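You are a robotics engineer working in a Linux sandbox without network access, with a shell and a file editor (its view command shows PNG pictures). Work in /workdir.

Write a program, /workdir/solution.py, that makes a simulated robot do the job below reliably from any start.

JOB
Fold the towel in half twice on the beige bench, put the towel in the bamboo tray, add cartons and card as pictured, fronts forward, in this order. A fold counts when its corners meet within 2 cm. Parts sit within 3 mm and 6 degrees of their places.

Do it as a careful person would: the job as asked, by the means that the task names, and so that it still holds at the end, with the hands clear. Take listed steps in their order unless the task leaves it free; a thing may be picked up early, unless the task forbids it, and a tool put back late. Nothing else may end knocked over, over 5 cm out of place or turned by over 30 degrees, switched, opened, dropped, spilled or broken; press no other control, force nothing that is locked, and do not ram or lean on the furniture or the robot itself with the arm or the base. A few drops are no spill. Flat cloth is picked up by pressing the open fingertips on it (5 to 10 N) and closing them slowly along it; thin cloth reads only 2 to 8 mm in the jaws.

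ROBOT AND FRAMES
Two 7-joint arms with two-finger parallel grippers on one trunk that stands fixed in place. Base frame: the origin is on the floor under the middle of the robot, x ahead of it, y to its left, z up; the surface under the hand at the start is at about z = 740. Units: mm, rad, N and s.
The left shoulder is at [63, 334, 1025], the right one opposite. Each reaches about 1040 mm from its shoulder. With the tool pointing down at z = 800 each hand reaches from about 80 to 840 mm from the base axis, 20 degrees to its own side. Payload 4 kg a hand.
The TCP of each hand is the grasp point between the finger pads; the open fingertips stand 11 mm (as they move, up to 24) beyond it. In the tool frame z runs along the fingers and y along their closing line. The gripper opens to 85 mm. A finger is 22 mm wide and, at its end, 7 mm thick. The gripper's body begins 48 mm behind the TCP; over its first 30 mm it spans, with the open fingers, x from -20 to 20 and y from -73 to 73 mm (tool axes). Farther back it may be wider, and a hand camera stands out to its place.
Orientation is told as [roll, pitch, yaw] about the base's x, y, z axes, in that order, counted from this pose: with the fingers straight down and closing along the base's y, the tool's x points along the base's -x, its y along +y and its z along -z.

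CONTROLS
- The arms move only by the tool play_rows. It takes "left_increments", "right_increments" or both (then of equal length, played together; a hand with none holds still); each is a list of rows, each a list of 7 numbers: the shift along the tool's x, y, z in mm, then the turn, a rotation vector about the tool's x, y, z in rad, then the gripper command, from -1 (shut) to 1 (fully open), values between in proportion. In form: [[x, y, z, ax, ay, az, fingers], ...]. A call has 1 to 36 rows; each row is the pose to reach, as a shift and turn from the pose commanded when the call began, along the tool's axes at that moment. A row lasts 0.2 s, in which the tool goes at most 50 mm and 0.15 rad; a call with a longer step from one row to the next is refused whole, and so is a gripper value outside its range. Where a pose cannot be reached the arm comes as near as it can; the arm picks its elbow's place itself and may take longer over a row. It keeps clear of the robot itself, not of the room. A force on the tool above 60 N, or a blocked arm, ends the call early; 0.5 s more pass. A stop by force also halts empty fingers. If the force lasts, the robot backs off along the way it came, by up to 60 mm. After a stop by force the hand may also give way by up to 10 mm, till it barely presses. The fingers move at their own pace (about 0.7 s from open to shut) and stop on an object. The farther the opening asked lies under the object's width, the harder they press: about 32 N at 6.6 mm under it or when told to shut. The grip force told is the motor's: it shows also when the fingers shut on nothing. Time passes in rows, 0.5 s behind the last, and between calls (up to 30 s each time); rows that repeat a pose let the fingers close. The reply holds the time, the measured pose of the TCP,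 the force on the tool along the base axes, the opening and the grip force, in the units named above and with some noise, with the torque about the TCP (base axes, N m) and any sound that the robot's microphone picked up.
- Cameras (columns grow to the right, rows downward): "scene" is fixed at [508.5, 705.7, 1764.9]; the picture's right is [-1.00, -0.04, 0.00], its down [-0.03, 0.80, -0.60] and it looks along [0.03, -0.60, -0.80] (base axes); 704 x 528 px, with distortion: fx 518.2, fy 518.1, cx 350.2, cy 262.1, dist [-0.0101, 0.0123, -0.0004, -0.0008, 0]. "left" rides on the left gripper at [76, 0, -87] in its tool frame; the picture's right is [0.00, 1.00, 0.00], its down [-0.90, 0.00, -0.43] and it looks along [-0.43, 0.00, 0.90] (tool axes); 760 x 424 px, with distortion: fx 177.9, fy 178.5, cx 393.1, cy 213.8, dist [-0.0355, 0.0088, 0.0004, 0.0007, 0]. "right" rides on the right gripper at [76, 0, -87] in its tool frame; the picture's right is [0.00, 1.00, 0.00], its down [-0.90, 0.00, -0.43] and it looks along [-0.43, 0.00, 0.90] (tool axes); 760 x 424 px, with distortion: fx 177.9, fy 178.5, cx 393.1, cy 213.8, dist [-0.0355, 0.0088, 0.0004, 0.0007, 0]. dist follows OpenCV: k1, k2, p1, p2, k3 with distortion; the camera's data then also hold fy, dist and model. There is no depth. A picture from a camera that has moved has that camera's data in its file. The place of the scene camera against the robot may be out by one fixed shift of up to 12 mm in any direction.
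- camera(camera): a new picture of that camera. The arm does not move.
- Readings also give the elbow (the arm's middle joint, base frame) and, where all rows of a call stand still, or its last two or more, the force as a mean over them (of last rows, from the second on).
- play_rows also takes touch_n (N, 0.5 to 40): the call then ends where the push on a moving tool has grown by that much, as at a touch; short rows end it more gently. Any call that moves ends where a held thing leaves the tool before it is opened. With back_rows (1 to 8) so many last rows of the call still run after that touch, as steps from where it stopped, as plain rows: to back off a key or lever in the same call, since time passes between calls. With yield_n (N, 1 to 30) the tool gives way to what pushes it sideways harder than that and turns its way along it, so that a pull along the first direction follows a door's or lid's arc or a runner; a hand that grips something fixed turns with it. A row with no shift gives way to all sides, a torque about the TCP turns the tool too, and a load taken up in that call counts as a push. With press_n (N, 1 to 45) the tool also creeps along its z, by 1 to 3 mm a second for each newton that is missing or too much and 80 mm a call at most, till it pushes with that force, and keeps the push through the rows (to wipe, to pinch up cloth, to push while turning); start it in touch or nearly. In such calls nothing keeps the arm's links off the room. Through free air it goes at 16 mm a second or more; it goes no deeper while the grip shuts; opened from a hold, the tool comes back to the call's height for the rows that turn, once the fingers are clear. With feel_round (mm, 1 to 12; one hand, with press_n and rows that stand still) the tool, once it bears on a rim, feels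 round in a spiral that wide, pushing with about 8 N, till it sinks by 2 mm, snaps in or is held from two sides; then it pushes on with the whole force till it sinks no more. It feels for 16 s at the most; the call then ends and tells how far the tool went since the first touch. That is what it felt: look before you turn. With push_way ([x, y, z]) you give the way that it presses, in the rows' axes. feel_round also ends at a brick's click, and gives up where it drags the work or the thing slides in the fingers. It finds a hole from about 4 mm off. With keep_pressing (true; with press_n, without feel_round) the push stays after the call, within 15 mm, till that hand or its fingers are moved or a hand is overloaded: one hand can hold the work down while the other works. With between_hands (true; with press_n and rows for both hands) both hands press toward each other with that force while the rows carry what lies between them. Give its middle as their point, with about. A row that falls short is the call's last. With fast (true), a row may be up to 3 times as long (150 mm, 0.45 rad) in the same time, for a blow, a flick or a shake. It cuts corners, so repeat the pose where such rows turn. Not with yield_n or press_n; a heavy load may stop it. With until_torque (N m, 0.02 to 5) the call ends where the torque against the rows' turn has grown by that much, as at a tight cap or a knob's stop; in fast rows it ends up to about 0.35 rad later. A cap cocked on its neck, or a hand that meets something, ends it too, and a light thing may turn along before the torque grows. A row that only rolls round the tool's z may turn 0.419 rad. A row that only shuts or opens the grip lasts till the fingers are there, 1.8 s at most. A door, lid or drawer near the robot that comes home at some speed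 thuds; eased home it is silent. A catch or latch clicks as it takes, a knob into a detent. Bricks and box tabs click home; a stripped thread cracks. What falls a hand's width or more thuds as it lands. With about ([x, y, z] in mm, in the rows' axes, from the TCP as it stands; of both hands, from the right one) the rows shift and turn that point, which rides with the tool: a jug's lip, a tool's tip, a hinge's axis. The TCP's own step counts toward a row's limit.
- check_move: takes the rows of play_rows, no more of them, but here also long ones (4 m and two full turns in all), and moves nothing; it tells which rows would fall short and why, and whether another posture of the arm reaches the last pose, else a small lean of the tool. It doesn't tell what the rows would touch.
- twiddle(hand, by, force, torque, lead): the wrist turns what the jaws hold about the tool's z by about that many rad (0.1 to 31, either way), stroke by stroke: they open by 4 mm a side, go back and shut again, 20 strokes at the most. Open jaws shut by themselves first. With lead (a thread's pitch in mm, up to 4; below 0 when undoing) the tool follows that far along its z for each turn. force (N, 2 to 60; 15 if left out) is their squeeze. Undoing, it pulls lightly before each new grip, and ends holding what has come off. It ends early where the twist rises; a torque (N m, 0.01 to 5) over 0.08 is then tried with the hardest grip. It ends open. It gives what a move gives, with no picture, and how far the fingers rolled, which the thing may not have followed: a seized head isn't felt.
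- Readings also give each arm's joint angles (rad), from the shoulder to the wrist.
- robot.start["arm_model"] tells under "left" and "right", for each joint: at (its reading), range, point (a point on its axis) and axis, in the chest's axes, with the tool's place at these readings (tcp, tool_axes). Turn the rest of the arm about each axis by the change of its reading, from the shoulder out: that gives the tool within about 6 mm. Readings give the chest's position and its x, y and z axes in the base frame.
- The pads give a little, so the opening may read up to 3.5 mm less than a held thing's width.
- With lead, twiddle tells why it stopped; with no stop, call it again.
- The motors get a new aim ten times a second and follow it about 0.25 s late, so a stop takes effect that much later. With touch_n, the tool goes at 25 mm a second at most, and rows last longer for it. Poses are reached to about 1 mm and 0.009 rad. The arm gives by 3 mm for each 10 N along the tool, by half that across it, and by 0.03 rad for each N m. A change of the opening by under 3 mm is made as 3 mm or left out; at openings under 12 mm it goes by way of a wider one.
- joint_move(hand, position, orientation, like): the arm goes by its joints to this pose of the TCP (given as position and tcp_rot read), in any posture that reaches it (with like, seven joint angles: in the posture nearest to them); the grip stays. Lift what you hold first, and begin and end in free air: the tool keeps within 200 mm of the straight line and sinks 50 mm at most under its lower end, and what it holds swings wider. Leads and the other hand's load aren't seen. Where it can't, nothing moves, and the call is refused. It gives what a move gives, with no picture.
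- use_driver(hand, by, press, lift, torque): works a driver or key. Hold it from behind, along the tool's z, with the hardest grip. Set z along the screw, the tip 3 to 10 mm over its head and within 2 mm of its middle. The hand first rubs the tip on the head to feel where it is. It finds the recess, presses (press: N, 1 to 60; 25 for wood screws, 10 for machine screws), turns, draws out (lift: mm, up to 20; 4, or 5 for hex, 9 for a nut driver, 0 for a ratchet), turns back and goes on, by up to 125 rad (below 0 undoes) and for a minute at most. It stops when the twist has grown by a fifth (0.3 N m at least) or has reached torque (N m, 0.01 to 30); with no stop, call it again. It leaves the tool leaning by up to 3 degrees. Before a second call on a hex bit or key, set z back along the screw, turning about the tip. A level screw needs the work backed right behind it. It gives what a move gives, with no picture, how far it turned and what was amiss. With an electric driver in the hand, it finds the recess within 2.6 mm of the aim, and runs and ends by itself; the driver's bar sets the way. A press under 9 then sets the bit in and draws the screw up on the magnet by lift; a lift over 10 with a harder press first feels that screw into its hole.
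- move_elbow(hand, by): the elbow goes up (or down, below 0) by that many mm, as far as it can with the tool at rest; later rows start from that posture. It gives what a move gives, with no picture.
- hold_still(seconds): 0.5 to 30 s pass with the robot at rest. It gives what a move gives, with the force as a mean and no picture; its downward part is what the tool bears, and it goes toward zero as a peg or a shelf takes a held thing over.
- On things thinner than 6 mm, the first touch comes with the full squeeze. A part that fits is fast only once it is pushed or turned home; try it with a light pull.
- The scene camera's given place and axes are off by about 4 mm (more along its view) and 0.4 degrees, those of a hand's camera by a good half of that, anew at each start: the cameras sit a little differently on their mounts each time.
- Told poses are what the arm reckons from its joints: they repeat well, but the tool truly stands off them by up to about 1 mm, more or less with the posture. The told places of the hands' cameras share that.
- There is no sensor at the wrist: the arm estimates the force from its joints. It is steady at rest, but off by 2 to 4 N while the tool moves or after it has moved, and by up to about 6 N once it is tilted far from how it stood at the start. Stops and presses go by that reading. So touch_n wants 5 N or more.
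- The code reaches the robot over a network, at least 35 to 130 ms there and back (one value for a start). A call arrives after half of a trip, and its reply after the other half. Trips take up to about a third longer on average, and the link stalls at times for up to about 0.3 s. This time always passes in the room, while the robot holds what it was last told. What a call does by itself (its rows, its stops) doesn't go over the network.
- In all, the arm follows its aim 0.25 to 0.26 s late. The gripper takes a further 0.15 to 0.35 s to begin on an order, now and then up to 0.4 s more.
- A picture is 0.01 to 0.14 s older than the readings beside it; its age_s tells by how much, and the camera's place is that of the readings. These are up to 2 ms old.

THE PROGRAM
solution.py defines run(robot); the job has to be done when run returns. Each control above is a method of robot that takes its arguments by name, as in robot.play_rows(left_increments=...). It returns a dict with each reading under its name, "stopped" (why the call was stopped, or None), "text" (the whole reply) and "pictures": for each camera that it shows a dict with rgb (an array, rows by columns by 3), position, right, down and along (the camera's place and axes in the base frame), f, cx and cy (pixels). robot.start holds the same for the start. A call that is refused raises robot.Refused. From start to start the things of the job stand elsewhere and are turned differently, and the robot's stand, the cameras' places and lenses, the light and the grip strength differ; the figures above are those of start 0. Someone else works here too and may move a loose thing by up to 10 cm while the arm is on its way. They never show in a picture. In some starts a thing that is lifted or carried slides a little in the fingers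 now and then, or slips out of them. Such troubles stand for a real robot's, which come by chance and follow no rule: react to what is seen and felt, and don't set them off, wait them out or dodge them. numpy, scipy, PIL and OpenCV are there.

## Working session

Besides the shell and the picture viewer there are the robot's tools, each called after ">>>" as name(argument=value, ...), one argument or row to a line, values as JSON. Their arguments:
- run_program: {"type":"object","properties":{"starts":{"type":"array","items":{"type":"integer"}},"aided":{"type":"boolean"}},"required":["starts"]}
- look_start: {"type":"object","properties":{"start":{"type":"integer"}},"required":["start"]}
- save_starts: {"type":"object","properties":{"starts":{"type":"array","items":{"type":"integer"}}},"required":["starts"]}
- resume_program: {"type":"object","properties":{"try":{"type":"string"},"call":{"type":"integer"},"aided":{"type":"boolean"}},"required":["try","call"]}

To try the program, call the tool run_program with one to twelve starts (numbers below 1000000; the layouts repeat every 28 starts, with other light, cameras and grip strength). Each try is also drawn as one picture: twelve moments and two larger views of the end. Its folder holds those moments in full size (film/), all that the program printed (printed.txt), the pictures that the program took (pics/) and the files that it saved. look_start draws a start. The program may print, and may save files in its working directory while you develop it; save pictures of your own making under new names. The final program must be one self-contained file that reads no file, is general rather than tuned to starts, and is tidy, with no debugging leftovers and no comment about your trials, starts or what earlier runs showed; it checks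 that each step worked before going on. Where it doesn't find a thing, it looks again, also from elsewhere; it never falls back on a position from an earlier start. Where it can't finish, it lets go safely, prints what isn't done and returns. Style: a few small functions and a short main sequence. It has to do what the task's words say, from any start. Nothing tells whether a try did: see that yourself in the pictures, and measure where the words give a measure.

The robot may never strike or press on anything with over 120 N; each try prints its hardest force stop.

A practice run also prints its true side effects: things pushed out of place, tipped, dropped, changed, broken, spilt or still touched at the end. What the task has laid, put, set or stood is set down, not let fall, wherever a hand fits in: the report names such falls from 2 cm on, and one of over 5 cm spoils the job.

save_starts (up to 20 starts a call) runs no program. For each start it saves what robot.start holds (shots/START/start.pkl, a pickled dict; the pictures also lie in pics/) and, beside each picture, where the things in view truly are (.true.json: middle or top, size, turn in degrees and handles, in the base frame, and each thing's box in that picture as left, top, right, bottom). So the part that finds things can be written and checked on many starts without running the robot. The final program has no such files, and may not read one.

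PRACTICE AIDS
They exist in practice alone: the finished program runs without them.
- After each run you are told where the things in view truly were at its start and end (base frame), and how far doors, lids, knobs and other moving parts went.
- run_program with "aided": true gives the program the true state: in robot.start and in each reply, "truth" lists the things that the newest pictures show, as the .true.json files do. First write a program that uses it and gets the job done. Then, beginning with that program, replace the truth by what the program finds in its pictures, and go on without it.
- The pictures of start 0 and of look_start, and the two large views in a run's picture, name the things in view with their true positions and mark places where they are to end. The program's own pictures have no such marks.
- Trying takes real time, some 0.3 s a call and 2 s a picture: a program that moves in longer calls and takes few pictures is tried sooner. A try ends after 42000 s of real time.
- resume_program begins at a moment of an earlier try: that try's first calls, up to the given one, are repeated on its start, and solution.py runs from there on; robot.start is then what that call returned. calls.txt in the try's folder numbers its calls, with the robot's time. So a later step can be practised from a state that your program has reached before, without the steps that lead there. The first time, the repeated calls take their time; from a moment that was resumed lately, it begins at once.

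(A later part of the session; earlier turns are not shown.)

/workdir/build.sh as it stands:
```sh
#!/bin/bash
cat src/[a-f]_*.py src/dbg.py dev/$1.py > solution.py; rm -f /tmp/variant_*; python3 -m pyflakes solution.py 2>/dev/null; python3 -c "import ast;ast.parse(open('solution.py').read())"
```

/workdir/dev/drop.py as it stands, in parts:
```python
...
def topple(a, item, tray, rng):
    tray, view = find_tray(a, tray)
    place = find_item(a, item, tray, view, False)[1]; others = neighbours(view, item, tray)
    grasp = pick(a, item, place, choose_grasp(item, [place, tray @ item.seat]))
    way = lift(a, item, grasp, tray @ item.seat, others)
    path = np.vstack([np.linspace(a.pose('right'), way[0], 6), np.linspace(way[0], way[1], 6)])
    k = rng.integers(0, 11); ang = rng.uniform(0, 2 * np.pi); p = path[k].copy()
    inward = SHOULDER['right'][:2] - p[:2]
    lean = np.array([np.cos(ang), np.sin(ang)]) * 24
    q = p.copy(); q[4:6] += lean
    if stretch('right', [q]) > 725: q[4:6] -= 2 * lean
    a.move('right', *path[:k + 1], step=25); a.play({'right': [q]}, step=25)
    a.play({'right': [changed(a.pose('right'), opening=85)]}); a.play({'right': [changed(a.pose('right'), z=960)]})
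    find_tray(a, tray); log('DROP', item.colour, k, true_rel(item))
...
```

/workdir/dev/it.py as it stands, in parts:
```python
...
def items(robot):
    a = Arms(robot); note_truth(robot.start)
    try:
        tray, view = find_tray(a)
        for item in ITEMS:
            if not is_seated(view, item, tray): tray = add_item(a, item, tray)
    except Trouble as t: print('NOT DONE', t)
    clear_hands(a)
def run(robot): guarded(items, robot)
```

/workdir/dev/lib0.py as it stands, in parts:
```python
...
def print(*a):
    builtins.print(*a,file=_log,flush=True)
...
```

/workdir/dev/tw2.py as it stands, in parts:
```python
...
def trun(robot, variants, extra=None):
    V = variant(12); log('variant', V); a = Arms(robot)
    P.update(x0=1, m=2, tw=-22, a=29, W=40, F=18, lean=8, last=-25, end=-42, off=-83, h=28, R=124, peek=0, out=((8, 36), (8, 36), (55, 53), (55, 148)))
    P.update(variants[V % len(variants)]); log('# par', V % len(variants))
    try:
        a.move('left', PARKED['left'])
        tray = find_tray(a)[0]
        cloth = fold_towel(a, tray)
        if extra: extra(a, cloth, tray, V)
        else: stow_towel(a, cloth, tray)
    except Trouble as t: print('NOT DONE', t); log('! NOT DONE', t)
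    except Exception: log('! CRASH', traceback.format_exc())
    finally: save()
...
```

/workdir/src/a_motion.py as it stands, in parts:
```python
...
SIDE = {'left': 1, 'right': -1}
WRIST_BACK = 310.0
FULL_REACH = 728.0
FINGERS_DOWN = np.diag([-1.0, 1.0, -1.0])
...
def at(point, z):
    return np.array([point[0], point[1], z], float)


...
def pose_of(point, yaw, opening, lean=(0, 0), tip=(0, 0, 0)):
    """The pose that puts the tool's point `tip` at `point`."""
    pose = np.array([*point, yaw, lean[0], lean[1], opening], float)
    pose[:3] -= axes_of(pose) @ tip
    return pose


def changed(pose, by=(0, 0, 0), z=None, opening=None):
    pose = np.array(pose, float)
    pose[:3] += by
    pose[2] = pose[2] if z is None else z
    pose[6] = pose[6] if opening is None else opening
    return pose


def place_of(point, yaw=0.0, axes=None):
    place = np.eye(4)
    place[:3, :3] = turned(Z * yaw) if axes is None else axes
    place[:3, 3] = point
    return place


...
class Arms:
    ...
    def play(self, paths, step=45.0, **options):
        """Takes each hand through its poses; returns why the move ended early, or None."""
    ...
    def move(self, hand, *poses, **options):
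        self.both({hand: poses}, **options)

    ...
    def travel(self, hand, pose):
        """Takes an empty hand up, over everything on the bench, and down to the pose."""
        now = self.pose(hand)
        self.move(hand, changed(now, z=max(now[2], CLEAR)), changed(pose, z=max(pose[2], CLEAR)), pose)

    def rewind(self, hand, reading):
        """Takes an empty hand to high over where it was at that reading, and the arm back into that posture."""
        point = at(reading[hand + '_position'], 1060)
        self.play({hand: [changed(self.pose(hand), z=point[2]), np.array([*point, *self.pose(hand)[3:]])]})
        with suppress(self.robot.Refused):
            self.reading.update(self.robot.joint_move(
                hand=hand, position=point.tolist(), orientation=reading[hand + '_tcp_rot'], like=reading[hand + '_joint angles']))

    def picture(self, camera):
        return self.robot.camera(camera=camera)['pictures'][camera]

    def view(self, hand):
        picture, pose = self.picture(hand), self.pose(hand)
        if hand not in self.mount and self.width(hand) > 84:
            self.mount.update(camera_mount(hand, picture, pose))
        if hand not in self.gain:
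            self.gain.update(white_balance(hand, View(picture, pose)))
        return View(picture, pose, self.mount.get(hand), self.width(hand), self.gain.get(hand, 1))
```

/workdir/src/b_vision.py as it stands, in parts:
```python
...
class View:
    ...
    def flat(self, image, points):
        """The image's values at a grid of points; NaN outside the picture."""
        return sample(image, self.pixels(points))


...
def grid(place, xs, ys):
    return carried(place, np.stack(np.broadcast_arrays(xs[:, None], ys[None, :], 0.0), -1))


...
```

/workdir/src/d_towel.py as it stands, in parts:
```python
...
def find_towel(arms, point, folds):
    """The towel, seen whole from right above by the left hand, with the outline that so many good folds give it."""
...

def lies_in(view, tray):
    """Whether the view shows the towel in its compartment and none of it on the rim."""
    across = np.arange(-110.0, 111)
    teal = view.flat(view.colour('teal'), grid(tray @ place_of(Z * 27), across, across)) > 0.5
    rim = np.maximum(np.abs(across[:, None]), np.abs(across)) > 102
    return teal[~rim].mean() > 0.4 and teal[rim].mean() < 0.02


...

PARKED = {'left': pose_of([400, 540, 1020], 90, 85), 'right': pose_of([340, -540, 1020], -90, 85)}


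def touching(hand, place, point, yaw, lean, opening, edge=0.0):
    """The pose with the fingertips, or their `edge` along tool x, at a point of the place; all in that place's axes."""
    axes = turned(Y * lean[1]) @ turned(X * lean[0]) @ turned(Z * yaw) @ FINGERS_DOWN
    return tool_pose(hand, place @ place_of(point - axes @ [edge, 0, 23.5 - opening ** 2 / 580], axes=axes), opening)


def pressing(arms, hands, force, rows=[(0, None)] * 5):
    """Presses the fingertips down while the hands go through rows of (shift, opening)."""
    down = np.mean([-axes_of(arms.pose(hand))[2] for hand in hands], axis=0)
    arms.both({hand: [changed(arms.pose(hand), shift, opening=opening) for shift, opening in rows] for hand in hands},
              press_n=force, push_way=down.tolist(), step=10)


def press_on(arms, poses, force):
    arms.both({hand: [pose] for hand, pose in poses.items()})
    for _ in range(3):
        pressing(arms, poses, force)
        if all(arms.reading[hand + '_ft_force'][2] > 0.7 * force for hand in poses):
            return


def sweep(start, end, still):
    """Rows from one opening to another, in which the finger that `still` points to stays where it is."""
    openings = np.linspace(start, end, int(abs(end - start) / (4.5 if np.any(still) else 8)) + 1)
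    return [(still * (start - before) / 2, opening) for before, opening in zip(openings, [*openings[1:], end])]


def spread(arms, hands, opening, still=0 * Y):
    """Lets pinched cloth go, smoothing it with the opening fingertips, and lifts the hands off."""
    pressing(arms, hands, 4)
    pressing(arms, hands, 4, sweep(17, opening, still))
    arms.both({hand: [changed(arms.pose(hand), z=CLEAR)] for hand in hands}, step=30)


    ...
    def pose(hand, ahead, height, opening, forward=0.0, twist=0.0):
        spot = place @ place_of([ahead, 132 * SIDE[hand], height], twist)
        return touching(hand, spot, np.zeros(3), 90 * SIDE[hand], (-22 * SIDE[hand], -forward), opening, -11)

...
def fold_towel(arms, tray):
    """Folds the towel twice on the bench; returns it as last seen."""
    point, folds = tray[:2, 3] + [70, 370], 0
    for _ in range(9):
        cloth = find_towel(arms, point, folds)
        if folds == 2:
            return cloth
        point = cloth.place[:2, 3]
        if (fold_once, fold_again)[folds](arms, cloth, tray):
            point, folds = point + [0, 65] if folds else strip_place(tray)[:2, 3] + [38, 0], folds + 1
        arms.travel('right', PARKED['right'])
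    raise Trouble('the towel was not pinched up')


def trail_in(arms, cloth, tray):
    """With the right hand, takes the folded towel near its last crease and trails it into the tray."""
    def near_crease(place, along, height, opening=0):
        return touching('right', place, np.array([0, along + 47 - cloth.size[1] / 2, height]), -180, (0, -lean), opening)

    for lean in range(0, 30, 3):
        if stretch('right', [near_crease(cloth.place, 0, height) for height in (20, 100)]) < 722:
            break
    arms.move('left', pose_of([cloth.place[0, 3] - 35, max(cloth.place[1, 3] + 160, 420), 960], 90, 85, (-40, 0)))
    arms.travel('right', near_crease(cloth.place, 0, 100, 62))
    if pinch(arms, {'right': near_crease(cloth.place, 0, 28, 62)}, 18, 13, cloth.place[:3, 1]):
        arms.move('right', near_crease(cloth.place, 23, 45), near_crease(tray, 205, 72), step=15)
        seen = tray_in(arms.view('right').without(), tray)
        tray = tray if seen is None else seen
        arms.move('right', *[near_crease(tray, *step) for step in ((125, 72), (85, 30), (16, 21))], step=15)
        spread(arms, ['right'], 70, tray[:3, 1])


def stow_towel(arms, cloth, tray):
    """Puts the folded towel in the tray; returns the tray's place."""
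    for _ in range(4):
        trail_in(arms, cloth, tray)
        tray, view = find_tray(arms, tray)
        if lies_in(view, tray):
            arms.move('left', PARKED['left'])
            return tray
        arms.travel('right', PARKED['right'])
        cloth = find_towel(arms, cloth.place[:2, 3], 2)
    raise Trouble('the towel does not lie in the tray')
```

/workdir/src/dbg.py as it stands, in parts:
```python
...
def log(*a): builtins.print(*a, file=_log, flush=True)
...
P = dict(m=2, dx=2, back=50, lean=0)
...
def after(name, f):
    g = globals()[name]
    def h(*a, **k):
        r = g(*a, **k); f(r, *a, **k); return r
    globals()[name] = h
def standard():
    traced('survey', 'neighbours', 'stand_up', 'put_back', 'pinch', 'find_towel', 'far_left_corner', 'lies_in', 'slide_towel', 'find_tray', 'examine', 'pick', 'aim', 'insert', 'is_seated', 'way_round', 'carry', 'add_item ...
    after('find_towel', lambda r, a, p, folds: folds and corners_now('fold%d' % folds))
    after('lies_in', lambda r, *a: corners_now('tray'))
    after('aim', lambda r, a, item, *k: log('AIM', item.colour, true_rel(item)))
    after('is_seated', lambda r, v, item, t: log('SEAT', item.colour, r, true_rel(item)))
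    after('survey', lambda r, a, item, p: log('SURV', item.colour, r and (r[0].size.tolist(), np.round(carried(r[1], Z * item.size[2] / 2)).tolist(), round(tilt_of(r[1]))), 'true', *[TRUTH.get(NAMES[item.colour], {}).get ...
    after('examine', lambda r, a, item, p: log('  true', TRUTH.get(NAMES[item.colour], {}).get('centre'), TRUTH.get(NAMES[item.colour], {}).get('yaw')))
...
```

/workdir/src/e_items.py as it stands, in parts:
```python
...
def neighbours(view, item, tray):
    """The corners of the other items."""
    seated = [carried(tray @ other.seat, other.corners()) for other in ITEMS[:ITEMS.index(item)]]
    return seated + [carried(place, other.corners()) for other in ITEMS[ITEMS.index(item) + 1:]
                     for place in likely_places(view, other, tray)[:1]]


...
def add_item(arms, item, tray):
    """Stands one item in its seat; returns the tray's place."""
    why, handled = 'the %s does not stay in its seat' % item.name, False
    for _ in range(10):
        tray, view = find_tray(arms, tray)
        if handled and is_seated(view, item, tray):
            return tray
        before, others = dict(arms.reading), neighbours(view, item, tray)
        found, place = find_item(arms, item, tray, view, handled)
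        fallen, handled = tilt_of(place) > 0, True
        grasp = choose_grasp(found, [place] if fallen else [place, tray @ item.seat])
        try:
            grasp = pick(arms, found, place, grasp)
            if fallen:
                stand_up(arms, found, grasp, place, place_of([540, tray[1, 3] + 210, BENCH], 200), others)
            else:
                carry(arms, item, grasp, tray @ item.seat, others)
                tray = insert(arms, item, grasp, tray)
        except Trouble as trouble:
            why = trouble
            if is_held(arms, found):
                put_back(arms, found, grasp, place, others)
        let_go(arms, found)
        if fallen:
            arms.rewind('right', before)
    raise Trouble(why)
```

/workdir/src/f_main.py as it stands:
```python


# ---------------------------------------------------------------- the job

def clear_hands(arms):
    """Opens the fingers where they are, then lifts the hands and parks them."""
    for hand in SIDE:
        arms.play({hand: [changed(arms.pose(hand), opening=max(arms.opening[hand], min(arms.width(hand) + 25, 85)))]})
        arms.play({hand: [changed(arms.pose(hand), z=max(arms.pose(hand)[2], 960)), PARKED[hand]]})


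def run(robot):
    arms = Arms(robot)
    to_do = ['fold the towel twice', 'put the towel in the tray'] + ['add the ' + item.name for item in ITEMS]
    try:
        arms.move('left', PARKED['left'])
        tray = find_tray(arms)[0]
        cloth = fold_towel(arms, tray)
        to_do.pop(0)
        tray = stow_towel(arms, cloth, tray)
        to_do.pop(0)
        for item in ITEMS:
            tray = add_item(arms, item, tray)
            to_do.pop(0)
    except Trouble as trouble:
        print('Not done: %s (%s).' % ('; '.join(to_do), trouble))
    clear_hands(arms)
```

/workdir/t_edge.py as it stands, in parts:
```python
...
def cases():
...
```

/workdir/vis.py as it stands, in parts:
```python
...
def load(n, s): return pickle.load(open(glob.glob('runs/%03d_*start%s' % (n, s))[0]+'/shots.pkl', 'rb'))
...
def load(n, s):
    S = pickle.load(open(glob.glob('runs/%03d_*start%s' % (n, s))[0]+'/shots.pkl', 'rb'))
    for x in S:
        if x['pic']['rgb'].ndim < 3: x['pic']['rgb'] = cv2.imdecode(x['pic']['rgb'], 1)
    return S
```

```bash
cd /workdir && for s in 5 33 61 565 593 6 34 62 566 594; do for f in runs/0[234]*_start$s/log.txt; do [ -f $f ] && { echo == $f; grep -E '^  \[|find_towel|slide' $f | head -8 | grep -E ' r \[|find_towel|slide' | sed -E 's/ e=\[[^]]*\] F=\[[^]]*\] w=[0-9.]* ff=[0-9.]*//g' | cut -c1-150| tr '\n' ';' ; echo; }; done; done 2>/dev/null | cut -c1-520
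```

```text
== runs/020_start5/log.txt
  [13] r [480,-330,1039,-90,0,0] q7=1.5 q3=-0.3 []  ;  [16] r [641,-262,970,-90,0,0] q7=1.3 q3=-0.3 []  ;  pic 2 left view:find_towel;  pic 3 left view:find_towel;  [23] l [640,333,905,95,-22,-2] q7=1.8 q3=-0.0 | r [663,81,905,-85,22,2] q7=1.1 q3=-0.4 []  ;
== runs/022_start5/log.txt
  [12] r [480,-330,1040,-90,0,0] q7=1.5 q3=-0.4 []  ;  [16] r [642,-262,970,-90,0,0] q7=1.3 q3=-0.3 []  ;  pic 2 left view:find_towel;  pic 3 left view:find_towel;  [22] l [640,333,904,94,-22,-2] q7=1.8 q3=-0.0 | r [661,83,904,-85,22,2] q7=1.1 q3=-0.4 []  ;
== runs/023_start5/log.txt
  [12] r [480,-330,1040,-90,0,0] q7=1.5 q3=-0.4 []  ;  [15] r [642,-262,970,-90,0,0] q7=1.3 q3=-0.3 []  ;  pic 2 left view:find_towel;  pic 3 left view:find_towel;  [23] l [641,333,904,95,-22,-2] q7=1.8 q3=-0.0 | r [661,81,904,-85,22,2] q7=1.1 q3=-0.4 []  ;
== runs/025_start5/log.txt
  [13] r [480,-330,1039,-90,0,0] q7=1.5 q3=-0.4 []  ;  [16] r [642,-262,970,-90,0,0] q7=1.3 q3=-0.3 []  ;  pic 2 left view:find_towel;  pic 3 left view:find_towel;  [25] l [640,333,904,94,-22,-2] q7=1.8 q3=-0.0 | r [662,81,906,-85,22,2] q7=1.1 q3=-0.4 []  ;
== runs/028_start5/log.txt
  [13] r [480,-331,1040,-90,0,0] q7=1.5 q3=-0.4 []  ;  [16] r [642,-261,969,-90,0,0] q7=1.3 q3=-0.3 []  ;  pic 2 left view:find_towel;  pic 3 left view:find_towel;> find_towel = <650.2,207.6,740.0|5.2>[324.0,321.0];
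== runs/027_start33/log.txt
  [13] r [480,-330,1041,-90,0,0] q7=1.1 q3=-1.1 []  ;  [16] r [642,-262,970,-90,0,0] q7=1.1 q3=-0.9 []  ;  pic 2 left view:find_towel;  pic 3 left view:find_towel;> find_towel = <649.5,207.1,740.0|5.4>[324.0,321.0];
== runs/032_start61/log.txt
  [13] r [479,-330,1040,-90,0,0] q7=1.2 q3=-1.1 []  ;  [16] r [643,-261,971,-90,0,0] q7=1.1 q3=-0.9 []  ;  pic 2 left view:find_towel;  pic 3 left view:find_towel;> find_towel = <650.9,208.0,740.0|4.7>[324.0,321.0];
== runs/033_start565/log.txt
  [13] r [480,-330,1040,-90,0,0] q7=1.5 q3=-0.1 []  ;  [16] r [642,-263,969,-90,0,0] q7=1.4 q3=-0.1 []  ;  pic 2 left view:find_towel;  pic 3 left view:find_towel;> find_towel = <650.2,209.6,740.0|4.8>[323.0,320.0];
== runs/043_start593/log.txt
  [13] r [480,-330,1040,-90,0,0] q7=1.6 q3=0.0 []  ;  [16] r [643,-265,970,-90,0,0] q7=1.5 q3=0.0 []  ;  pic 2 left view:find_towel;  pic 3 left view:find_towel;> find_towel = <651.2,207.3,740.0|4.6>[324.0,323.0];
== runs/020_start6/log.txt
  [13] r [480,-330,1040,-90,0,0] q7=1.5 q3=-0.1 []  ;  [16] r [543,-261,970,-90,0,0] q7=1.4 q3=-0.1 []  ;  pic 2 left view:find_towel;  [23] l [611,289,906,95,-22,-2] q7=1.7 q3=-0.2 | r [633,38,905,-85,22,2] q7=1.3 q3=-0.3 []  ;  [25] l [615,294,773,95,-22,-2] q7=1.8 q3=-0.2 | r [636,36,774,-85,22,2] q7=1.4 q3=-0.3 []  ;  [27] l [616,294,768,95,-22,-2] q7=1.8 q3=-0.2 | r [637,37,768,-85,22,2] q7=1.4 q3=-0.3 ['press_n', 'push_way']  ;
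== runs/022_start6/log.txt
  [13] r [480,-330,1040,-90,0,0] q7=1.5 q3=-0.1 []  ;  [16] r [543,-261,970,-90,0,0] q7=1.4 q3=-0.1 []  ;  pic 2 left view:find_towel;  [22] l [610,290,904,95,-22,-2] q7=1.7 q3=-0.2 | r [633,39,905,-85,22,2] q7=1.3 q3=-0.3 []  ;  [24] l [616,295,773,95,-22,-2] q7=1.8 q3=-0.2 | r [636,34,774,-85,22,2] q7=1.4 q3=-0.3 []  ;  [25] l [617,295,768,95,-22,-2] q7=1.8 q3=-0.2 | r [637,36,768,-85,22,1] q7=1.4 q3=-0.3 ['press_n', 'push_way']  ;
== runs/023_start6/log.txt
  [13] r [480,-330,1040,-90,0,0] q7=1.5 q3=-0.1 []  ;  [16] r [543,-261,970,-90,0,0] q7=1.4 q3=-0.1 []  ;  pic 2 left view:find_towel;  [22] l [610,290,905,95,-22,-2] q7=1.7 q3=-0.2 | r [632,39,904,-85,22,2] q7=1.3 q3=-0.3 []  ;  [24] l [616,294,773,95,-22,-2] q7=1.8 q3=-0.2 | r [634,34,774,-85,22,2] q7=1.4 q3=-0.2 []  ;  [25] l [616,294,768,94,-22,-2] q7=1.8 q3=-0.2 | r [634,35,769,-85,22,2] q7=1.4 q3=-0.2 ['press_n', 'push_way']  ;
== runs/025_start6/log.txt
  [13] r [480,-330,1040,-90,0,0] q7=1.5 q3=-0.1 []  ;  [16] r [542,-261,970,-90,0,0] q7=1.4 q3=-0.1 []  ;  pic 2 left view:find_towel;  [22] l [611,289,904,95,-22,-2] q7=1.7 q3=-0.2 | r [632,39,904,-85,22,2] q7=1.3 q3=-0.3 []  ;  [25] l [614,294,774,83,-22,3] q7=2.0 q3=-0.2 | r [632,36,773,-97,22,-3] q7=1.2 q3=-0.2 []  ;  [26] l [615,295,768,83,-22,3] q7=2.0 q3=-0.2 | r [633,36,768,-97,22,-3] q7=1.2 q3=-0.2 ['press_n', 'push_way']  ;
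== runs/028_start6/log.txt
  [13] r [481,-330,1041,-90,0,0] q7=1.5 q3=-0.1 []  ;  [16] r [542,-262,970,-90,0,0] q7=1.4 q3=-0.1 []  ;  pic 2 left view:find_towel;> find_towel = <621.5,163.5,740.0|5.1>[323.0,320.0];  [23] l [611,290,904,95,-22,-2] q7=1.7 q3=-0.2 | r [631,37,905,-85,22,2] q7=1.3 q3=-0.3 []  ;  [25] l [613,294,773,72,-21,7] q7=2.1 q3=-0.3 | r [631,37,772,-108,21,-7] q7=1.0 q3=-0.2 []  ;
== runs/042_start6/log.txt
  [13] r [481,-330,1041,-90,0,0] q7=1.5 q3=-0.1 []  ;  [16] r [542,-261,970,-90,0,0] q7=1.4 q3=-0.1 []  ;  pic 2 left view:find_towel;> find_towel = <621.6,163.3,740.0|5.1>[323.0,320.0];  [22] l [611,289,904,95,-22,-2] q7=1.7 q3=-0.2 | r [630,40,905,-85,22,2] q7=1.3 q3=-0.3 []  ;  [24] l [615,294,774,73,-21,6] q7=2.1 q3=-0.3 | r [632,35,773,-107,21,-6] q7=1.0 q3=-0.2 []  ;
== runs/027_start34/log.txt
  [13] r [479,-330,1040,-90,0,0] q7=1.5 q3=-0.1 []  ;  [16] r [543,-261,970,-90,0,0] q7=1.4 q3=-0.2 []  ;  pic 2 left view:find_towel;> find_towel = <625.4,162.4,740.0|5.2>[324.0,322.0];  [22] l [614,289,905,95,-22,-2] q7=1.7 q3=-0.2 | r [638,37,905,-85,22,2] q7=1.2 q3=-0.3 []  ;  [24] l [615,294,773,73,-21,7] q7=2.1 q3=-0.3 | r [634,34,773,-107,21,-7] q7=1.0 q3=-0.2 []  ;
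== runs/032_start62/log.txt
  [13] r [480,-330,1040,-90,0,0] q7=1.1 q3=-1.2 []  ;  [16] r [541,-262,970,-90,0,0] q7=0.9 q3=-1.0 []  ;  pic 2 left view:find_towel;> find_towel = <621.6,161.1,740.0|4.7>[324.0,322.0];  [22] l [612,287,905,94,-22,-2] q7=1.8 q3=-0.0 | r [631,36,904,-85,22,2] q7=0.9 q3=-1.0 []  ;  [24] l [614,292,773,73,-21,6] q7=2.2 q3=-0.1 | r [632,34,773,-107,21,-6] q7=0.4 q3=-0.8 []  ;
== runs/033_start566/log.txt
  [13] r [480,-330,1040,-90,0,0] q7=1.6 q3=0.1 []  ;  [16] r [544,-261,970,-90,0,0] q7=1.5 q3=0.2 []  ;  pic 2 left view:find_towel;> find_towel = <623.0,163.3,740.0|5.2>[325.0,322.0];  [21] l [612,288,903,95,-22,-2] q7=1.9 q3=0.1 | r [634,38,904,-85,22,2] q7=1.4 q3=-0.0 []  ;  [23] l [616,294,774,73,-21,6] q7=2.2 q3=0.0 | r [636,34,773,-107,21,-6] q7=1.2 q3=-0.0 []  ;
== runs/034_start566/log.txt
  [126] r [442,-404,908,-167,0,0] q7=0.7 q3=0.6 []  ;  [127] r [462,-376,907,-156,0,0] q7=0.8 q3=0.5 []  ;  [128] r [482,-348,908,-146,0,0] q7=0.9 q3=0.4 []  ;  [129] r [501,-319,907,-134,0,0] q7=1.0 q3=0.4 []  ;  [130] r [541,-303,908,-123,0,0] q7=1.1 q3=0.3 []  ;  [131] r [580,-283,906,-112,0,0] q7=1.2 q3=0.3 []  ;  [132] r [620,-268,906,-101,0,0] q7=1.4 q3=0.2 []  ;  [133] r [659,-250,907,-90,-1,0] q7=1.5 q3=0.2 []  ;
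== runs/038_start566/log.txt
  [112] r [481,-332,1041,-90,0,0] q7=1.7 q3=0.3 []  ;  [114] r [541,-258,967,-90,0,0] q7=1.5 q3=0.2 []  ;  [116] r [544,-259,965,-90,0,0] q7=1.5 q3=0.2 []  ;  [118] r [432,-479,941,-90,0,0] q7=2.1 q3=0.3 []  ;  [124] r [420,-382,939,-270,0,0] q7=-1.0 q3=1.0 []  ;  [128] r [424,-435,905,-178,0,0] q7=0.6 q3=0.6 []  ;  [130] r [424,-434,906,-178,0,0] q7=0.6 q3=0.6 []  ;  [131] r [424,-434,968,-178,0,0] q7=0.5 q3=0.6 []  ;
== runs/041_start566/log.txt
  [13] r [480,-331,1040,-90,0,0] q7=1.6 q3=0.2 []  ;  [16] r [544,-260,970,-90,0,0] q7=1.5 q3=0.1 []  ;  pic 2 left view:find_towel;> find_towel = <623.3,163.1,740.0|5.2>[325.0,322.0];  [21] l [614,290,904,95,-22,-2] q7=1.9 q3=0.1 | r [633,38,905,-85,22,2] q7=1.4 q3=-0.1 []  ;  [23] l [615,295,773,73,-21,6] q7=2.2 q3=0.0 | r [637,35,774,-107,21,-7] q7=1.2 q3=0.0 []  ;
== runs/043_start594/log.txt
  [7] r [480,-330,1040,-90,0,0] q7=1.2 q3=-1.1 []  ;  [9] r [542,-261,969,-90,0,0] q7=1.0 q3=-0.9 []  ;  pic 2 left view:find_towel;> find_towel = <623.9,164.5,740.0|5.0>[323.0,320.0];  [14] l [612,290,904,95,-22,-2] q7=1.7 q3=-0.2 | r [636,38,905,-85,22,2] q7=0.9 q3=-1.0 []  ;  [17] l [614,294,773,73,-21,6] q7=2.1 q3=-0.3 | r [634,37,772,-107,21,-6] q7=0.5 q3=-0.7 []  ;
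```

```bash
cd /workdir && cat > t_q.py <<'E'
import pickle,glob,numpy as np
from scipy.spatial.transform import Rotation as R
from scipy.optimize import least_squares
np.set_printoptions(precision=2,suppress=True,linewidth=200)
F=sorted(glob.glob('shots/*/start.pkl'),key=lambda f:int(f.split('/')[1])); D=[pickle.load(open(f,'rb')) for f in F]
def fk(m,q):
    T=np.eye(4); P=[]
    for a,p,ax,qq in zip(m['at'],m['point'],m['axis'],q):
        P.append((T@[*p,1])[:3]); r=R.from_rotvec(np.array(ax)*(qq-a)).as_matrix(); S=np.eye(4); S[:3,:3]=r; S[:3,3]=p-r@p; T=T@S
    return (T@[*m['tcp'],1])[:3]+[0,0,1024.7], T[:3,:3]@np.array(m['tool_axes']).T, np.array(P)+[0,0,1024.7]
if __name__=='__main__':
    print(len(D))
    for f,d in list(zip(F,D))[::3]:
        print(f.split('/')[1],*[(np.array(d[h+'_position']).astype(int).tolist(),np.round(d[h+'_joint angles'],1).tolist(),np.array(d[h+'_elbow']).astype(int).tolist()) for h in ('left','right')])
    for h in ('left','right'):
        Q=np.array([d[h+'_joint angles'] for d in D]); P=np.array([d[h+'_position'] for d in D]); print(h,Q.min(0),Q.max(0),P.min(0),P.max(0),np.ptp([d[h+'_tcp_rot'] for d in D],axis=0))
    for h,p,yaw in (('left',[400,540,1020],90),('right',[340,-540,1020],-90),('right',[480,-330,1040],-90)):
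        m=D[0]['arm_model'][h]; A=R.from_euler('z',yaw,degrees=True).as_matrix()@np.diag([-1,1,-1.])
        def e(q):
            t,a,_=fk(m,q); return [*(t-p)/100,*R.from_matrix(a@A.T).as_rotvec(),q[2]]
        s=least_squares(e,[0,.4,0,1.4,0,1.4,1.5]); print(h,p,s.x,s.cost,fk(m,s.x)[2][3])
E
python3 t_q.py
```

```text
40
0 ([375, 18, 1039], [0.7, 0.3, -0.1, 1.5, 0.0, 1.3, 2.3], [169, 243, 1422]) ([481, -401, 1078], [0.6, 0.5, 1.3, 1.5, -0.4, 1.5, -2.5], [221, -226, 1400])
3 ([456, 54, 988], [0.4, 0.5, -0.4, 1.4, 0.2, 1.2, 2.4], [244, 264, 1397]) ([467, -434, 1023], [0.5, 0.4, 1.1, 1.6, -0.4, 1.3, -2.5], [222, -251, 1404])
6 ([527, 127, 1007], [0.1, 0.6, -0.5, 1.3, 0.3, 1.4, 2.5], [281, 310, 1381]) ([497, -381, 999], [0.5, 0.4, 0.9, 1.6, -0.3, 1.3, -2.7], [226, -253, 1404])
9 ([375, 19, 993], [0.7, 0.4, -0.1, 1.6, 0.0, 1.2, 2.3], [177, 234, 1418]) ([390, -515, 1010], [-0.0, 0.2, 0.6, 1.8, -0.1, 1.2, -2.5], [155, -340, 1433])
12 ([375, 17, 991], [0.7, 0.4, -0.1, 1.6, 0.0, 1.2, 2.3], [176, 232, 1417]) ([537, -543, 1021], [-0.0, 0.6, 0.7, 1.2, -0.4, 1.4, -2.4], [296, -346, 1372])
15 ([527, 130, 1002], [0.1, 0.6, -0.6, 1.3, 0.3, 1.4, 2.5], [290, 324, 1376]) ([256, -614, 1059], [-1.1, 0.1, -0.1, 1.7, 0.0, 1.3, -2.2], [76, -369, 1443])
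18 ([520, 154, 1010], [0.1, 0.5, -0.5, 1.3, 0.2, 1.3, 2.6], [264, 322, 1392]) ([551, -298, 991], [-0.5, 0.7, -1.0, 1.4, 0.6, 1.4, 2.6], [289, -463, 1352])
21 ([539, 67, 1076], [0.3, 0.6, -0.4, 0.9, 0.2, 1.6, 2.5], [292, 260, 1369]) ([538, -522, 995], [0.0, 0.6, 0.7, 1.3, -0.4, 1.4, -2.4], [298, -330, 1372])
24 ([455, 68, 1087], [0.4, 0.4, -0.3, 1.2, 0.1, 1.5, 2.4], [218, 274, 1411]) ([320, -728, 1000], [-0.7, 0.4, 0.5, 1.5, -0.2, 1.3, -2.0], [198, -454, 1403])
27 ([494, 226, 1022], [-0.2, 0.4, -0.6, 1.5, 0.2, 1.3, 2.7], [224, 364, 1410]) ([492, -231, 998], [-0.4, 0.6, -1.1, 1.5, 0.5, 1.3, 2.5], [259, -428, 1382])
30 ([452, 80, 1049], [0.3, 0.4, -0.4, 1.4, 0.1, 1.4, 2.5], [218, 282, 1412]) ([529, -543, 1032], [0.0, 0.6, 0.8, 1.2, -0.4, 1.5, -2.4], [296, -334, 1372])
33 ([445, 110, 1041], [0.1, 0.4, -0.6, 1.4, 0.2, 1.4, 2.4], [217, 316, 1414]) ([330, -717, 982], [-1.0, 0.4, 0.0, 1.5, -0.0, 1.2, -2.2], [160, -479, 1405])
36 ([453, 75, 1040], [0.4, 0.4, -0.3, 1.4, 0.1, 1.4, 2.5], [214, 270, 1411]) ([305, -737, 999], [-0.8, 0.4, 0.4, 1.5, -0.2, 1.3, -2.0], [183, -462, 1404])
39 ([375, -18, 1013], [0.8, 0.4, -0.1, 1.4, 0.1, 1.3, 2.3], [188, 218, 1410]) ([492, -569, 1045], [-0.1, 0.5, 0.7, 1.3, -0.3, 1.5, -2.4], [263, -356, 1392])
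left [-0.43  0.26 -1.2   0.79 -0.01  1.19  2.19] [0.77 0.72 0.02 1.58 0.56 1.67 2.69] [374.6 -18.  984.3] [ 543.2  226.  1090.6] [0.   0.   0.01]
right [-1.05  0.1  -1.48  1.24 -0.51  1.2  -2.68] [0.83 0.69 1.41 1.76 0.65 1.57 2.6 ] [ 256.9 -741.1  982.1] [ 556.5 -211.5 1090. ] [0.   0.   0.01]
left [400, 540, 1020] [-0.56  0.25 -0.    1.66  0.    1.24  2.13] 3.6831332392594065e-28 [ 144.35  388.78 1432.71]
right [340, -540, 1020] [-0.65  0.13 -0.    1.8  -0.    1.21  2.22] 1.027905219606216e-21 [ 101.82 -368.37 1441.7 ]
right [480, -330, 1040] [-0.    0.28 -0.    1.55 -0.    1.31  1.57] 1.2679343281967267e-18 [ 176.07 -335.78 1429.18]
```

```bash
cd /workdir && python3 - <<'E'
import glob,re,collections
c=collections.Counter(); c2=collections.Counter()
for f in glob.glob('runs/0[234]*/log.txt'):
    s=int(f.split('start')[1].split('/')[0])
    for l in open(f):
        m=re.match(r'  \[\d+\] r \[4[78]\d,-3[23]\d,10[34]\d,-90.*q7=(\S+) q3=(\S+)',l)
        if m: c[round(float(m[2])*2)/2]+=1; 
        if m and float(m[2])>1: print(f,m[1],m[2])
        if m: break
    for l in open(f):
        m=re.match(r'  \[\d+\] l \[(39\d|40\d),5[34]\d,10[12]\d,90.*q7=(\S+) q3=(\S+)',l)
        if m: c2[round(float(m[3])*2)/2]+=1; break
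print(sorted(c.items())); print(sorted(c2.items()))
E
```

```text
runs/045_start621/log.txt 1.2 2.0
runs/045_start622/log.txt 1.1 1.9
[(-1.5, 2), (-1.0, 55), (-0.5, 73), (0.0, 77), (0.5, 10), (2.0, 2)]
[(-1.0, 6), (-0.5, 10), (0.0, 139), (0.5, 66), (1.0, 1)]
```

```bash
cd /workdir && for f in src/*.py; do cp $f dev/$(basename $f .py)_v7.py; done && python3 - <<'E'
import re
def sub(f,a,b,n=1):
    s=open(f).read(); assert s.count(a)>=1,(f,a); open(f,'w').write(s.replace(a,b))
s=open('src/a_motion.py').read()
i=s.index('    def rewind'); j=s.index('    def picture')
s=s[:i]+'''    def park(self, hand):
        """Lifts an empty hand, draws it back and untwists the arm, so that no joint is near its end."""
        now, point = self.pose(hand), PARKED[hand]
        self.play({hand: [changed(now, z=point[2]), np.array([*point, *now[3:]])]})
        with suppress(self.robot.Refused):
            self.reading.update(self.robot.joint_move(hand=hand, position=point, orientation=[0, 0, SIDE[hand] * np.pi / 2], like=UNTWISTED))

'''+s[j:]
s=s.replace("WRIST_BACK = 310.0\n","PARKED = {'left': [400.0, 540.0, 1040.0], 'right': [400.0, -500.0, 1040.0]}\nUNTWISTED = [-0.55, 0.25, 0.0, 1.65, 0.0, 1.25, 2.1]\nWRIST_BACK = 310.0\n")
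open('src/a_motion.py','w').write(s)
sub('src/d_towel.py',"PARKED = {'left': pose_of([400, 540, 1020], 90, 85), 'right': pose_of([340, -540, 1020], -90, 85)}\n\n\n","")
sub('src/d_towel.py',"arms.travel('right', PARKED['right'])","arms.park('right')")
sub('src/d_towel.py',"arms.move('left', PARKED['left'])","arms.park('left')")
sub('src/e_items.py',"arms.rewind('right', before)","arms.park('right')")
sub('src/e_items.py',"before, others = dict(arms.reading), neighbours(view, item, tray)","others = neighbours(view, item, tray)")
sub('src/f_main.py',"        arms.play({hand: [changed(arms.pose(hand), z=max(arms.pose(hand)[2], 960)), PARKED[hand]]})\n","        arms.park(hand)\n")
sub('src/f_main.py',"        arms.move('left', PARKED['left'])\n","        clear_hands(arms)\n")
sub('dev/drop.py',"a.move('left', PARKED['left'])","clear_hands(a)")
E
cat dev/tw2.py; grep -n PARKED src/*.py dev/tw2.py dev/it.py; python3 t_edge.py
```

```text
def peek(a, tag):
    a.picture('left', 'peek'); O = np.array(TRUTH['towel']['own_corners'], float); p = a.pose('left')
    log('PEEK', tag, 'tcp', np.round(p[:3] - [*O[0, :2], 740]).astype(int).tolist(), (O[1:3] - [*O[0, :2], 740]).astype(int).tolist(), a.width('left'))
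def fold_once(arms, cloth, tray):
    towel = fit([cloth.view.without()], FLAT, cloth.place, (10, 10, 0.1, 0, 0, 3))[0]
    if stretch_to_lift(towel) > 720:
        goals = [place_of(tray[:3, 3] + [x, y, 0], yaw_of(towel)) for x in (40, 20, 0) for y in (350, 330, 310)]
        slide_towel(arms, towel, min(goals, key=lambda goal: max(stretch_to_lift(goal), 706))[:3, 3])
        return False
    arms.both(on_middle_line(towel, (0, 150, 85)))
    seen, share = fit([arms.view(hand).without() for hand in SIDE], FLAT, towel, (10, 10, 0.1, 0, 0, 3))
    if share < 0.45 or np.linalg.norm(seen[:3, 3] - towel[:3, 3]) > 12:
        return False
    if not pinch(arms, {hand: on_middle_line(seen, (P['x0'] + P['m'] * SIDE[hand], 9, 32, 0, P['tw']))[hand][0] for hand in SIDE}, 7, 1):
        return False
    strip = strip_place(tray)
    lift, swing = on_middle_line(seen, (0, 184, 0)), on_middle_line(strip, (260, 174, 0, 28))
    arms.both({hand: lift[hand] + swing[hand] for hand in SIDE}, step=35)
    arms.both(on_middle_line(strip, (210, 151, 0, 28), (160, 141, 0, 28), (125, 127, 0, 22), (90, 105, 0, 17), (-40, 16, 0, 10)), step=17)
    arms.both(on_middle_line(strip, (-40, 17, 30, 10), (-44, 38, 30)), step=14)
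    arms.both({hand: [changed(arms.pose(hand), z=CLEAR)] for hand in SIDE})
    return True
def fold_again(arms, cloth, _):
    def on_strip(along, height, lean, opening=0):
        return touching('left', corner, np.array([P['off'], along, height]), 180, (lean, 0), opening)
    def arc(turns):
        return [on_strip(first + (end - first) * (1 - np.cos(turn)) / 2, 8 + (P['h'] - 8) * turn / np.pi + P['R'] * np.sin(turn),
                         P['lean'] + (P['last'] - P['lean']) * min(1, turn / 2.2)) for turn in turns * np.pi / 30]
    start, end = P['a'] - P['W'] / 2 - cloth.size[1], P['end']; first = start + P['W'] / 2 - 3
    corner = place_of(far_left_corner(cloth.view, cloth.place @ place_of(at(cloth.size / 2, 0)))[:3, 3], yaw_of(cloth.place))
    arms.travel('left', on_strip(start, 110, P['lean'], P['W']))
    if not pinch(arms, {'left': on_strip(start, 15, P['lean'], P['W'])}, P['F'], 2, corner[:3, 1]):
        return False
    if P['peek']: peek(arms, 'lift')
    arms.move('left', *arc(np.arange(3, 16)), step=15)
    corner = far_left_corner(arms.view('left'), corner)
    if P['peek']: peek(arms, 'mid')
    arms.move('left', *arc(np.arange(16, 31)), step=15)
    if P['peek']: peek(arms, 'down')
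    arms.move('left', *[on_strip(end + along, height, P['last'], 30) for along, height in P['out']], step=15)
    return True
def trun(robot, variants, extra=None):
    V = variant(12); log('variant', V); a = Arms(robot)
    P.update(x0=1, m=2, tw=-22, a=29, W=40, F=18, lean=8, last=-25, end=-42, off=-83, h=28, R=124, peek=0, out=((8, 36), (8, 36), (55, 53), (55, 148)))
    P.update(variants[V % len(variants)]); log('# par', V % len(variants))
    try:
        a.move('left', PARKED['left'])
        tray = find_tray(a)[0]
        cloth = fold_towel(a, tray)
        if extra: extra(a, cloth, tray, V)
        else: stow_towel(a, cloth, tray)
    except Trouble as t: print('NOT DONE', t); log('! NOT DONE', t)
    except Exception: log('! CRASH', traceback.format_exc())
    finally: save()
standard()
src/a_motion.py:15:PARKED = {'left': [400.0, 540.0, 1040.0], 'right': [400.0, -500.0, 1040.0]}
src/a_motion.py:179:        now, point = self.pose(hand), PARKED[hand]
dev/tw2.py:47:        a.move('left', PARKED['left'])
157 [  2.29  42.56 271.12]
```

View /workdir/v/a.png

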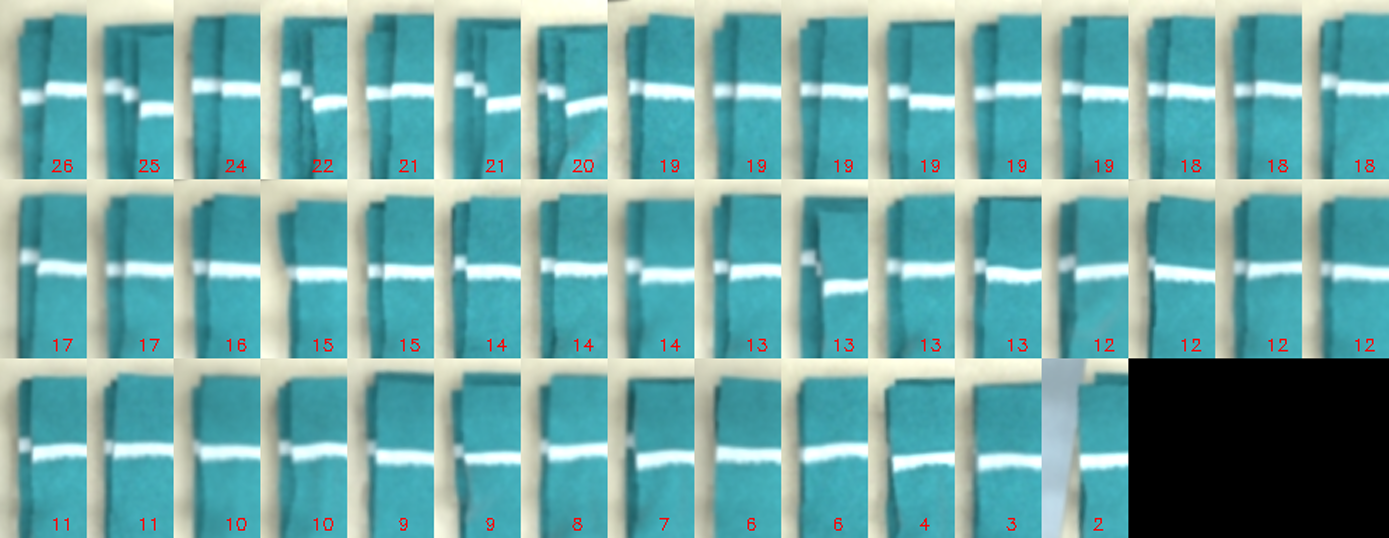

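```bash
cd /workdir && cat > t_edge2.py <<'E'
from t_edge import *
C=cases()
def meas(im,r0=18,r1=44,th=0.07,k=4):
    p=np.log(im[r0:r1,:,1:].sum(2)).mean(0)[12:46]
    rise=p[k:]-p[:-k]
    c=np.nonzero((rise[1:-1]>th)&(rise[1:-1]>=np.maximum(rise[:-2],rise[2:])))[0]
    return c[-1]+1+k/2 if len(c) else 0
def meas2(im,r0=18,r1=44,k=4):
    p=np.log(im[r0:r1,:,1:].sum(2)).mean(0)[12:46]
    rise=p[k:]-p[:-k]
    return np.nonzero(rise>0.5*rise.max())[0].max()+k/2
T=np.array([c[2][:,1].max()-c[2][1,1] for c in C]); G=np.array([max(np.linalg.norm(p[:2]-q[:2]) for p in c[2] for q in c[2]) for c in C])
for name,f in (('a.05',lambda i:meas(i,th=.05)),('a.07',meas),('a.1',lambda i:meas(i,th=.1)),('half',meas2)):
    M=np.array([f(c[3]) for c in C]); o=np.argsort(-T)
    print(name,'err',np.round(np.percentile((M-T)[T>11],[5,25,50,75,95]),1),'small',np.round(np.percentile(M[T<=11],[50,75,95,100]),1))
    print('  ',' '.join('%d/%d/%d'%(G[i],T[i],M[i]) for i in o[:45]))
    for th in (14,16,18): print('   >',th,'tug',(M>th).sum(),'bad caught',((M>th)&(G>20)).sum(),'of',(G>20).sum(),'false(T<11)',((M>th)&(T<11)).sum())
print([(C[i][0],C[i][1],int(G[i]),int(T[i]),np.round(C[i][2][:,:2]-C[i][2][0,:2]).astype(int).tolist()[1:]) for i in np.nonzero(G>20)[0]])
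E
python3 t_edge2.py
```

```text
a.05 err [-3.1 -1.2 -1.   0.   1.6] small [ 7.  8. 10. 11.]
   30/26/24 27/25/25 24/24/24 25/22/25 24/21/22 24/21/25 22/20/19 21/19/15 21/19/19 20/19/19 19/19/19 21/19/18 19/19/19 19/18/17 20/18/17 18/18/16 18/17/17 18/17/18 18/17/16 19/17/17 19/17/16 27/17/15 17/17/16 17/16/15 17/16/15 17/16/15 17/16/14 18/15/16 23/15/12 17/15/14 15/15/14 15/15/16 15/15/14 17/15/14 15/15/15 15/14/15 15/14/13 18/14/14 16/14/14 16/14/13 15/14/14 14/14/15 14/14/13 15/14/14 14/14/14
   > 14 tug 34 bad caught 14 of 24 false(T<11) 0
   > 16 tug 18 bad caught 11 of 24 false(T<11) 0
   > 18 tug 12 bad caught 9 of 24 false(T<11) 0
a.07 err [-3.1 -1.2 -1.   0.   1.6] small [ 7.  8. 10. 11.]
   30/26/24 27/25/25 24/24/24 25/22/25 24/21/22 24/21/25 22/20/19 21/19/15 21/19/19 20/19/19 19/19/19 21/19/18 19/19/19 19/18/17 20/18/17 18/18/16 18/17/17 18/17/18 18/17/16 19/17/17 19/17/16 27/17/15 17/17/16 17/16/15 17/16/15 17/16/15 17/16/14 18/15/16 23/15/12 17/15/14 15/15/14 15/15/16 15/15/14 17/15/14 15/15/15 15/14/15 15/14/13 18/14/14 16/14/14 16/14/13 15/14/14 14/14/15 14/14/13 15/14/14 14/14/14
   > 14 tug 34 bad caught 14 of 24 false(T<11) 0
   > 16 tug 18 bad caught 11 of 24 false(T<11) 0
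   > 18 tug 12 bad caught 9 of 24 false(T<11) 0
a.1 err [-3.1 -1.2 -1.   0.   1.6] small [ 7.  8. 10. 11.]
   30/26/24 27/25/25 24/24/24 25/22/25 24/21/22 24/21/25 22/20/19 21/19/15 21/19/19 20/19/19 19/19/19 21/19/18 19/19/19 19/18/17 20/18/17 18/18/16 18/17/17 18/17/18 18/17/16 19/17/17 19/17/16 27/17/15 17/17/16 17/16/15 17/16/15 17/16/15 17/16/14 18/15/16 23/15/12 17/15/14 15/15/14 15/15/16 15/15/14 17/15/14 15/15/15 15/14/15 15/14/13 18/14/14 16/14/14 16/14/13 15/14/14 14/14/15 14/14/13 15/14/14 14/14/14
   > 14 tug 34 bad caught 14 of 24 false(T<11) 0
   > 16 tug 18 bad caught 11 of 24 false(T<11) 0
   > 18 tug 12 bad caught 9 of 24 false(T<11) 0
half err [-1.1  0.1  1.   2.   3. ] small [ 9. 10. 16. 31.]
   30/26/26 27/25/27 24/24/25 25/22/27 24/21/24 24/21/27 22/20/20 21/19/17 21/19/21 20/19/21 19/19/21 21/19/20 19/19/21 19/18/19 20/18/18 18/18/18 18/17/19 18/17/20 18/17/18 19/17/19 19/17/18 27/17/17 17/17/18 17/16/16 17/16/17 17/16/17 17/16/15 18/15/18 23/15/14 17/15/15 15/15/15 15/15/17 15/15/15 17/15/16 15/15/17 15/14/17 15/14/14 18/14/15 16/14/16 16/14/15 15/14/16 14/14/17 14/14/15 15/14/15 14/14/16
   > 14 tug 65 bad caught 18 of 24 false(T<11) 5
   > 16 tug 35 bad caught 16 of 24 false(T<11) 3
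   > 18 tug 19 bad caught 12 of 24 false(T<11) 2
[(28, '7', 24, 21, [[2, -10], [-8, 11], [7, 7]]), (31, '48', 30, 26, [[5, -15], [-10, 11], [5, 8]]), (32, '66', 24, 24, [[3, -16], [-3, 8], [5, 7]]), (33, '565', 20, 18, [[5, -7], [-5, 11], [7, 8]]), (41, '581', 21, 19, [[6, -11], [-5, 8], [4, 6]]), (41, '588', 21, 19, [[3, -9], [-6, 10], [8, 4]]), (42, '583', 20, 19, [[2, -8], [-5, 11], [5, 7]]), (42, '6', 27, 17, [[0, 9], [-8, 26], [5, 6]]), (42, '6', 25, 10, [[2, 14], [-6, 25], [5, 6]]), (42, '66', 23, 15, [[5, 8], [-2, 23], [7, 7]]), (42, '7', 23, 9, [[2, 13], [-7, 22], [6, 7]]), (42, '7', 22, 2, [[3, 19], [-5, 22], [6, 8]]), (42, '7', 22, 3, [[5, 19], [-4, 22], [6, 7]]), (43, '598', 21, 19, [[16, -12], [10, 4], [6, 8]]), (43, '599', 21, 5, [[-7, 14], [-9, 20], [3, 9]]), (43, '599', 21, 5, [[-7, 15], [-7, 20], [4, 10]]), (43, '599', 21, 2, [[-8, 18], [-6, 21], [3, 10]]), (43, '601', 23, 1, [[-6, 21], [-6, 23], [6, 11]]), (43, '601', 29, 2, [[-6, 26], [-8, 28], [5, 12]]), (44, '604', 24, 21, [[-5, -10], [-3, -1], [6, 12]]), (44, '606', 27, 25, [[-3, -12], [0, 0], [8, 13]]), (44, '607', 25, 22, [[-8, -11], [-9, -2], [5, 12]]), (44, '609', 20, 13, [[-11, -2], [-5, 2], [5, 11]]), (44, '612', 22, 20, [[4, -12], [7, 3], [14, 8]])]
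```

```bash
cd /workdir && python3 - <<'E'
def sub(f,a,b):
    s=open(f).read(); assert s.count(a)==1,(f,a); open(f,'w').write(s.replace(a,b))
sub('src/d_towel.py','''def lies_in(view, tray):''','''def top_step(cloth):
    """How far the folded towel's top layer ends short of its outline, by the shadow along that layer's edge."""
    points = grid(cloth.place @ place_of(at(cloth.size / 2, 18)), np.arange(-35, -9), -np.arange(34))
    profile = np.log(cloth.view.flat(cloth.view.rgb, points)[..., 1:].sum(axis=2)).mean(axis=0)
    rise = profile[4:] - profile[:-4]
    edges = (rise[1:-1] > 0.07) & (rise[1:-1] >= np.maximum(rise[:-2], rise[2:]))
    return max(np.flatnonzero(edges) + 3, default=0)


def lies_in(view, tray):''')
sub('src/d_towel.py','''def trail_in(arms''','''def tug_top(arms, cloth):
    """Pinches the folded towel's top layer near its open end and draws it a little that way."""
    def near_end(height):
        return touching('left', cloth.place, np.array([10, cloth.size[1] / 2 - 40, height]), 180, (0, 0), 24)

    way = cloth.place[:3, 1]
    arms.travel('left', near_end(100))
    press_on(arms, {'left': near_end(30)}, 8)
    pressing(arms, ['left'], 8, sweep(24, 14, way)[:-1] + [(way * 5, 0), (way * 9.5, 0)])
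    arms.play({'left': [changed(arms.pose('left'), by=way * along + Z * up) for along, up in ((0, 8), (15, 8), (15, 2))]}, step=6)
    spread(arms, ['left'], 32, -way)


def even_up(arms, cloth):
    """Makes the top layer's corner meet the others, where it has come down short; returns the towel as last seen."""
    for _ in range(3):
        if top_step(cloth) > 14:
            tug_top(arms, cloth)
            cloth = find_towel(arms, cloth.place[:2, 3] + [0, 20], 2)
    return cloth


def trail_in(arms''')
sub('src/f_main.py','cloth = fold_towel(arms, tray)','cloth = even_up(arms, fold_towel(arms, tray))')
sub('dev/tw2.py',"a.move('left', PARKED['left'])","clear_hands(a)")
sub('dev/tw2.py',"cloth = fold_towel(a, tray)","cloth = even_up(a, fold_towel(a, tray))")
sub('src/dbg.py',"    after('lies_in'","    after('top_step', lambda r, c: log('GAP step', r))\n    after('lies_in'")
E
echo 'def run(robot): trun(robot, [dict(end=-47)])' > dev/k4.py; cat dev/tw2.py dev/k4.py > dev/cur.py; ./build.sh cur
```

```text
(no output)
```

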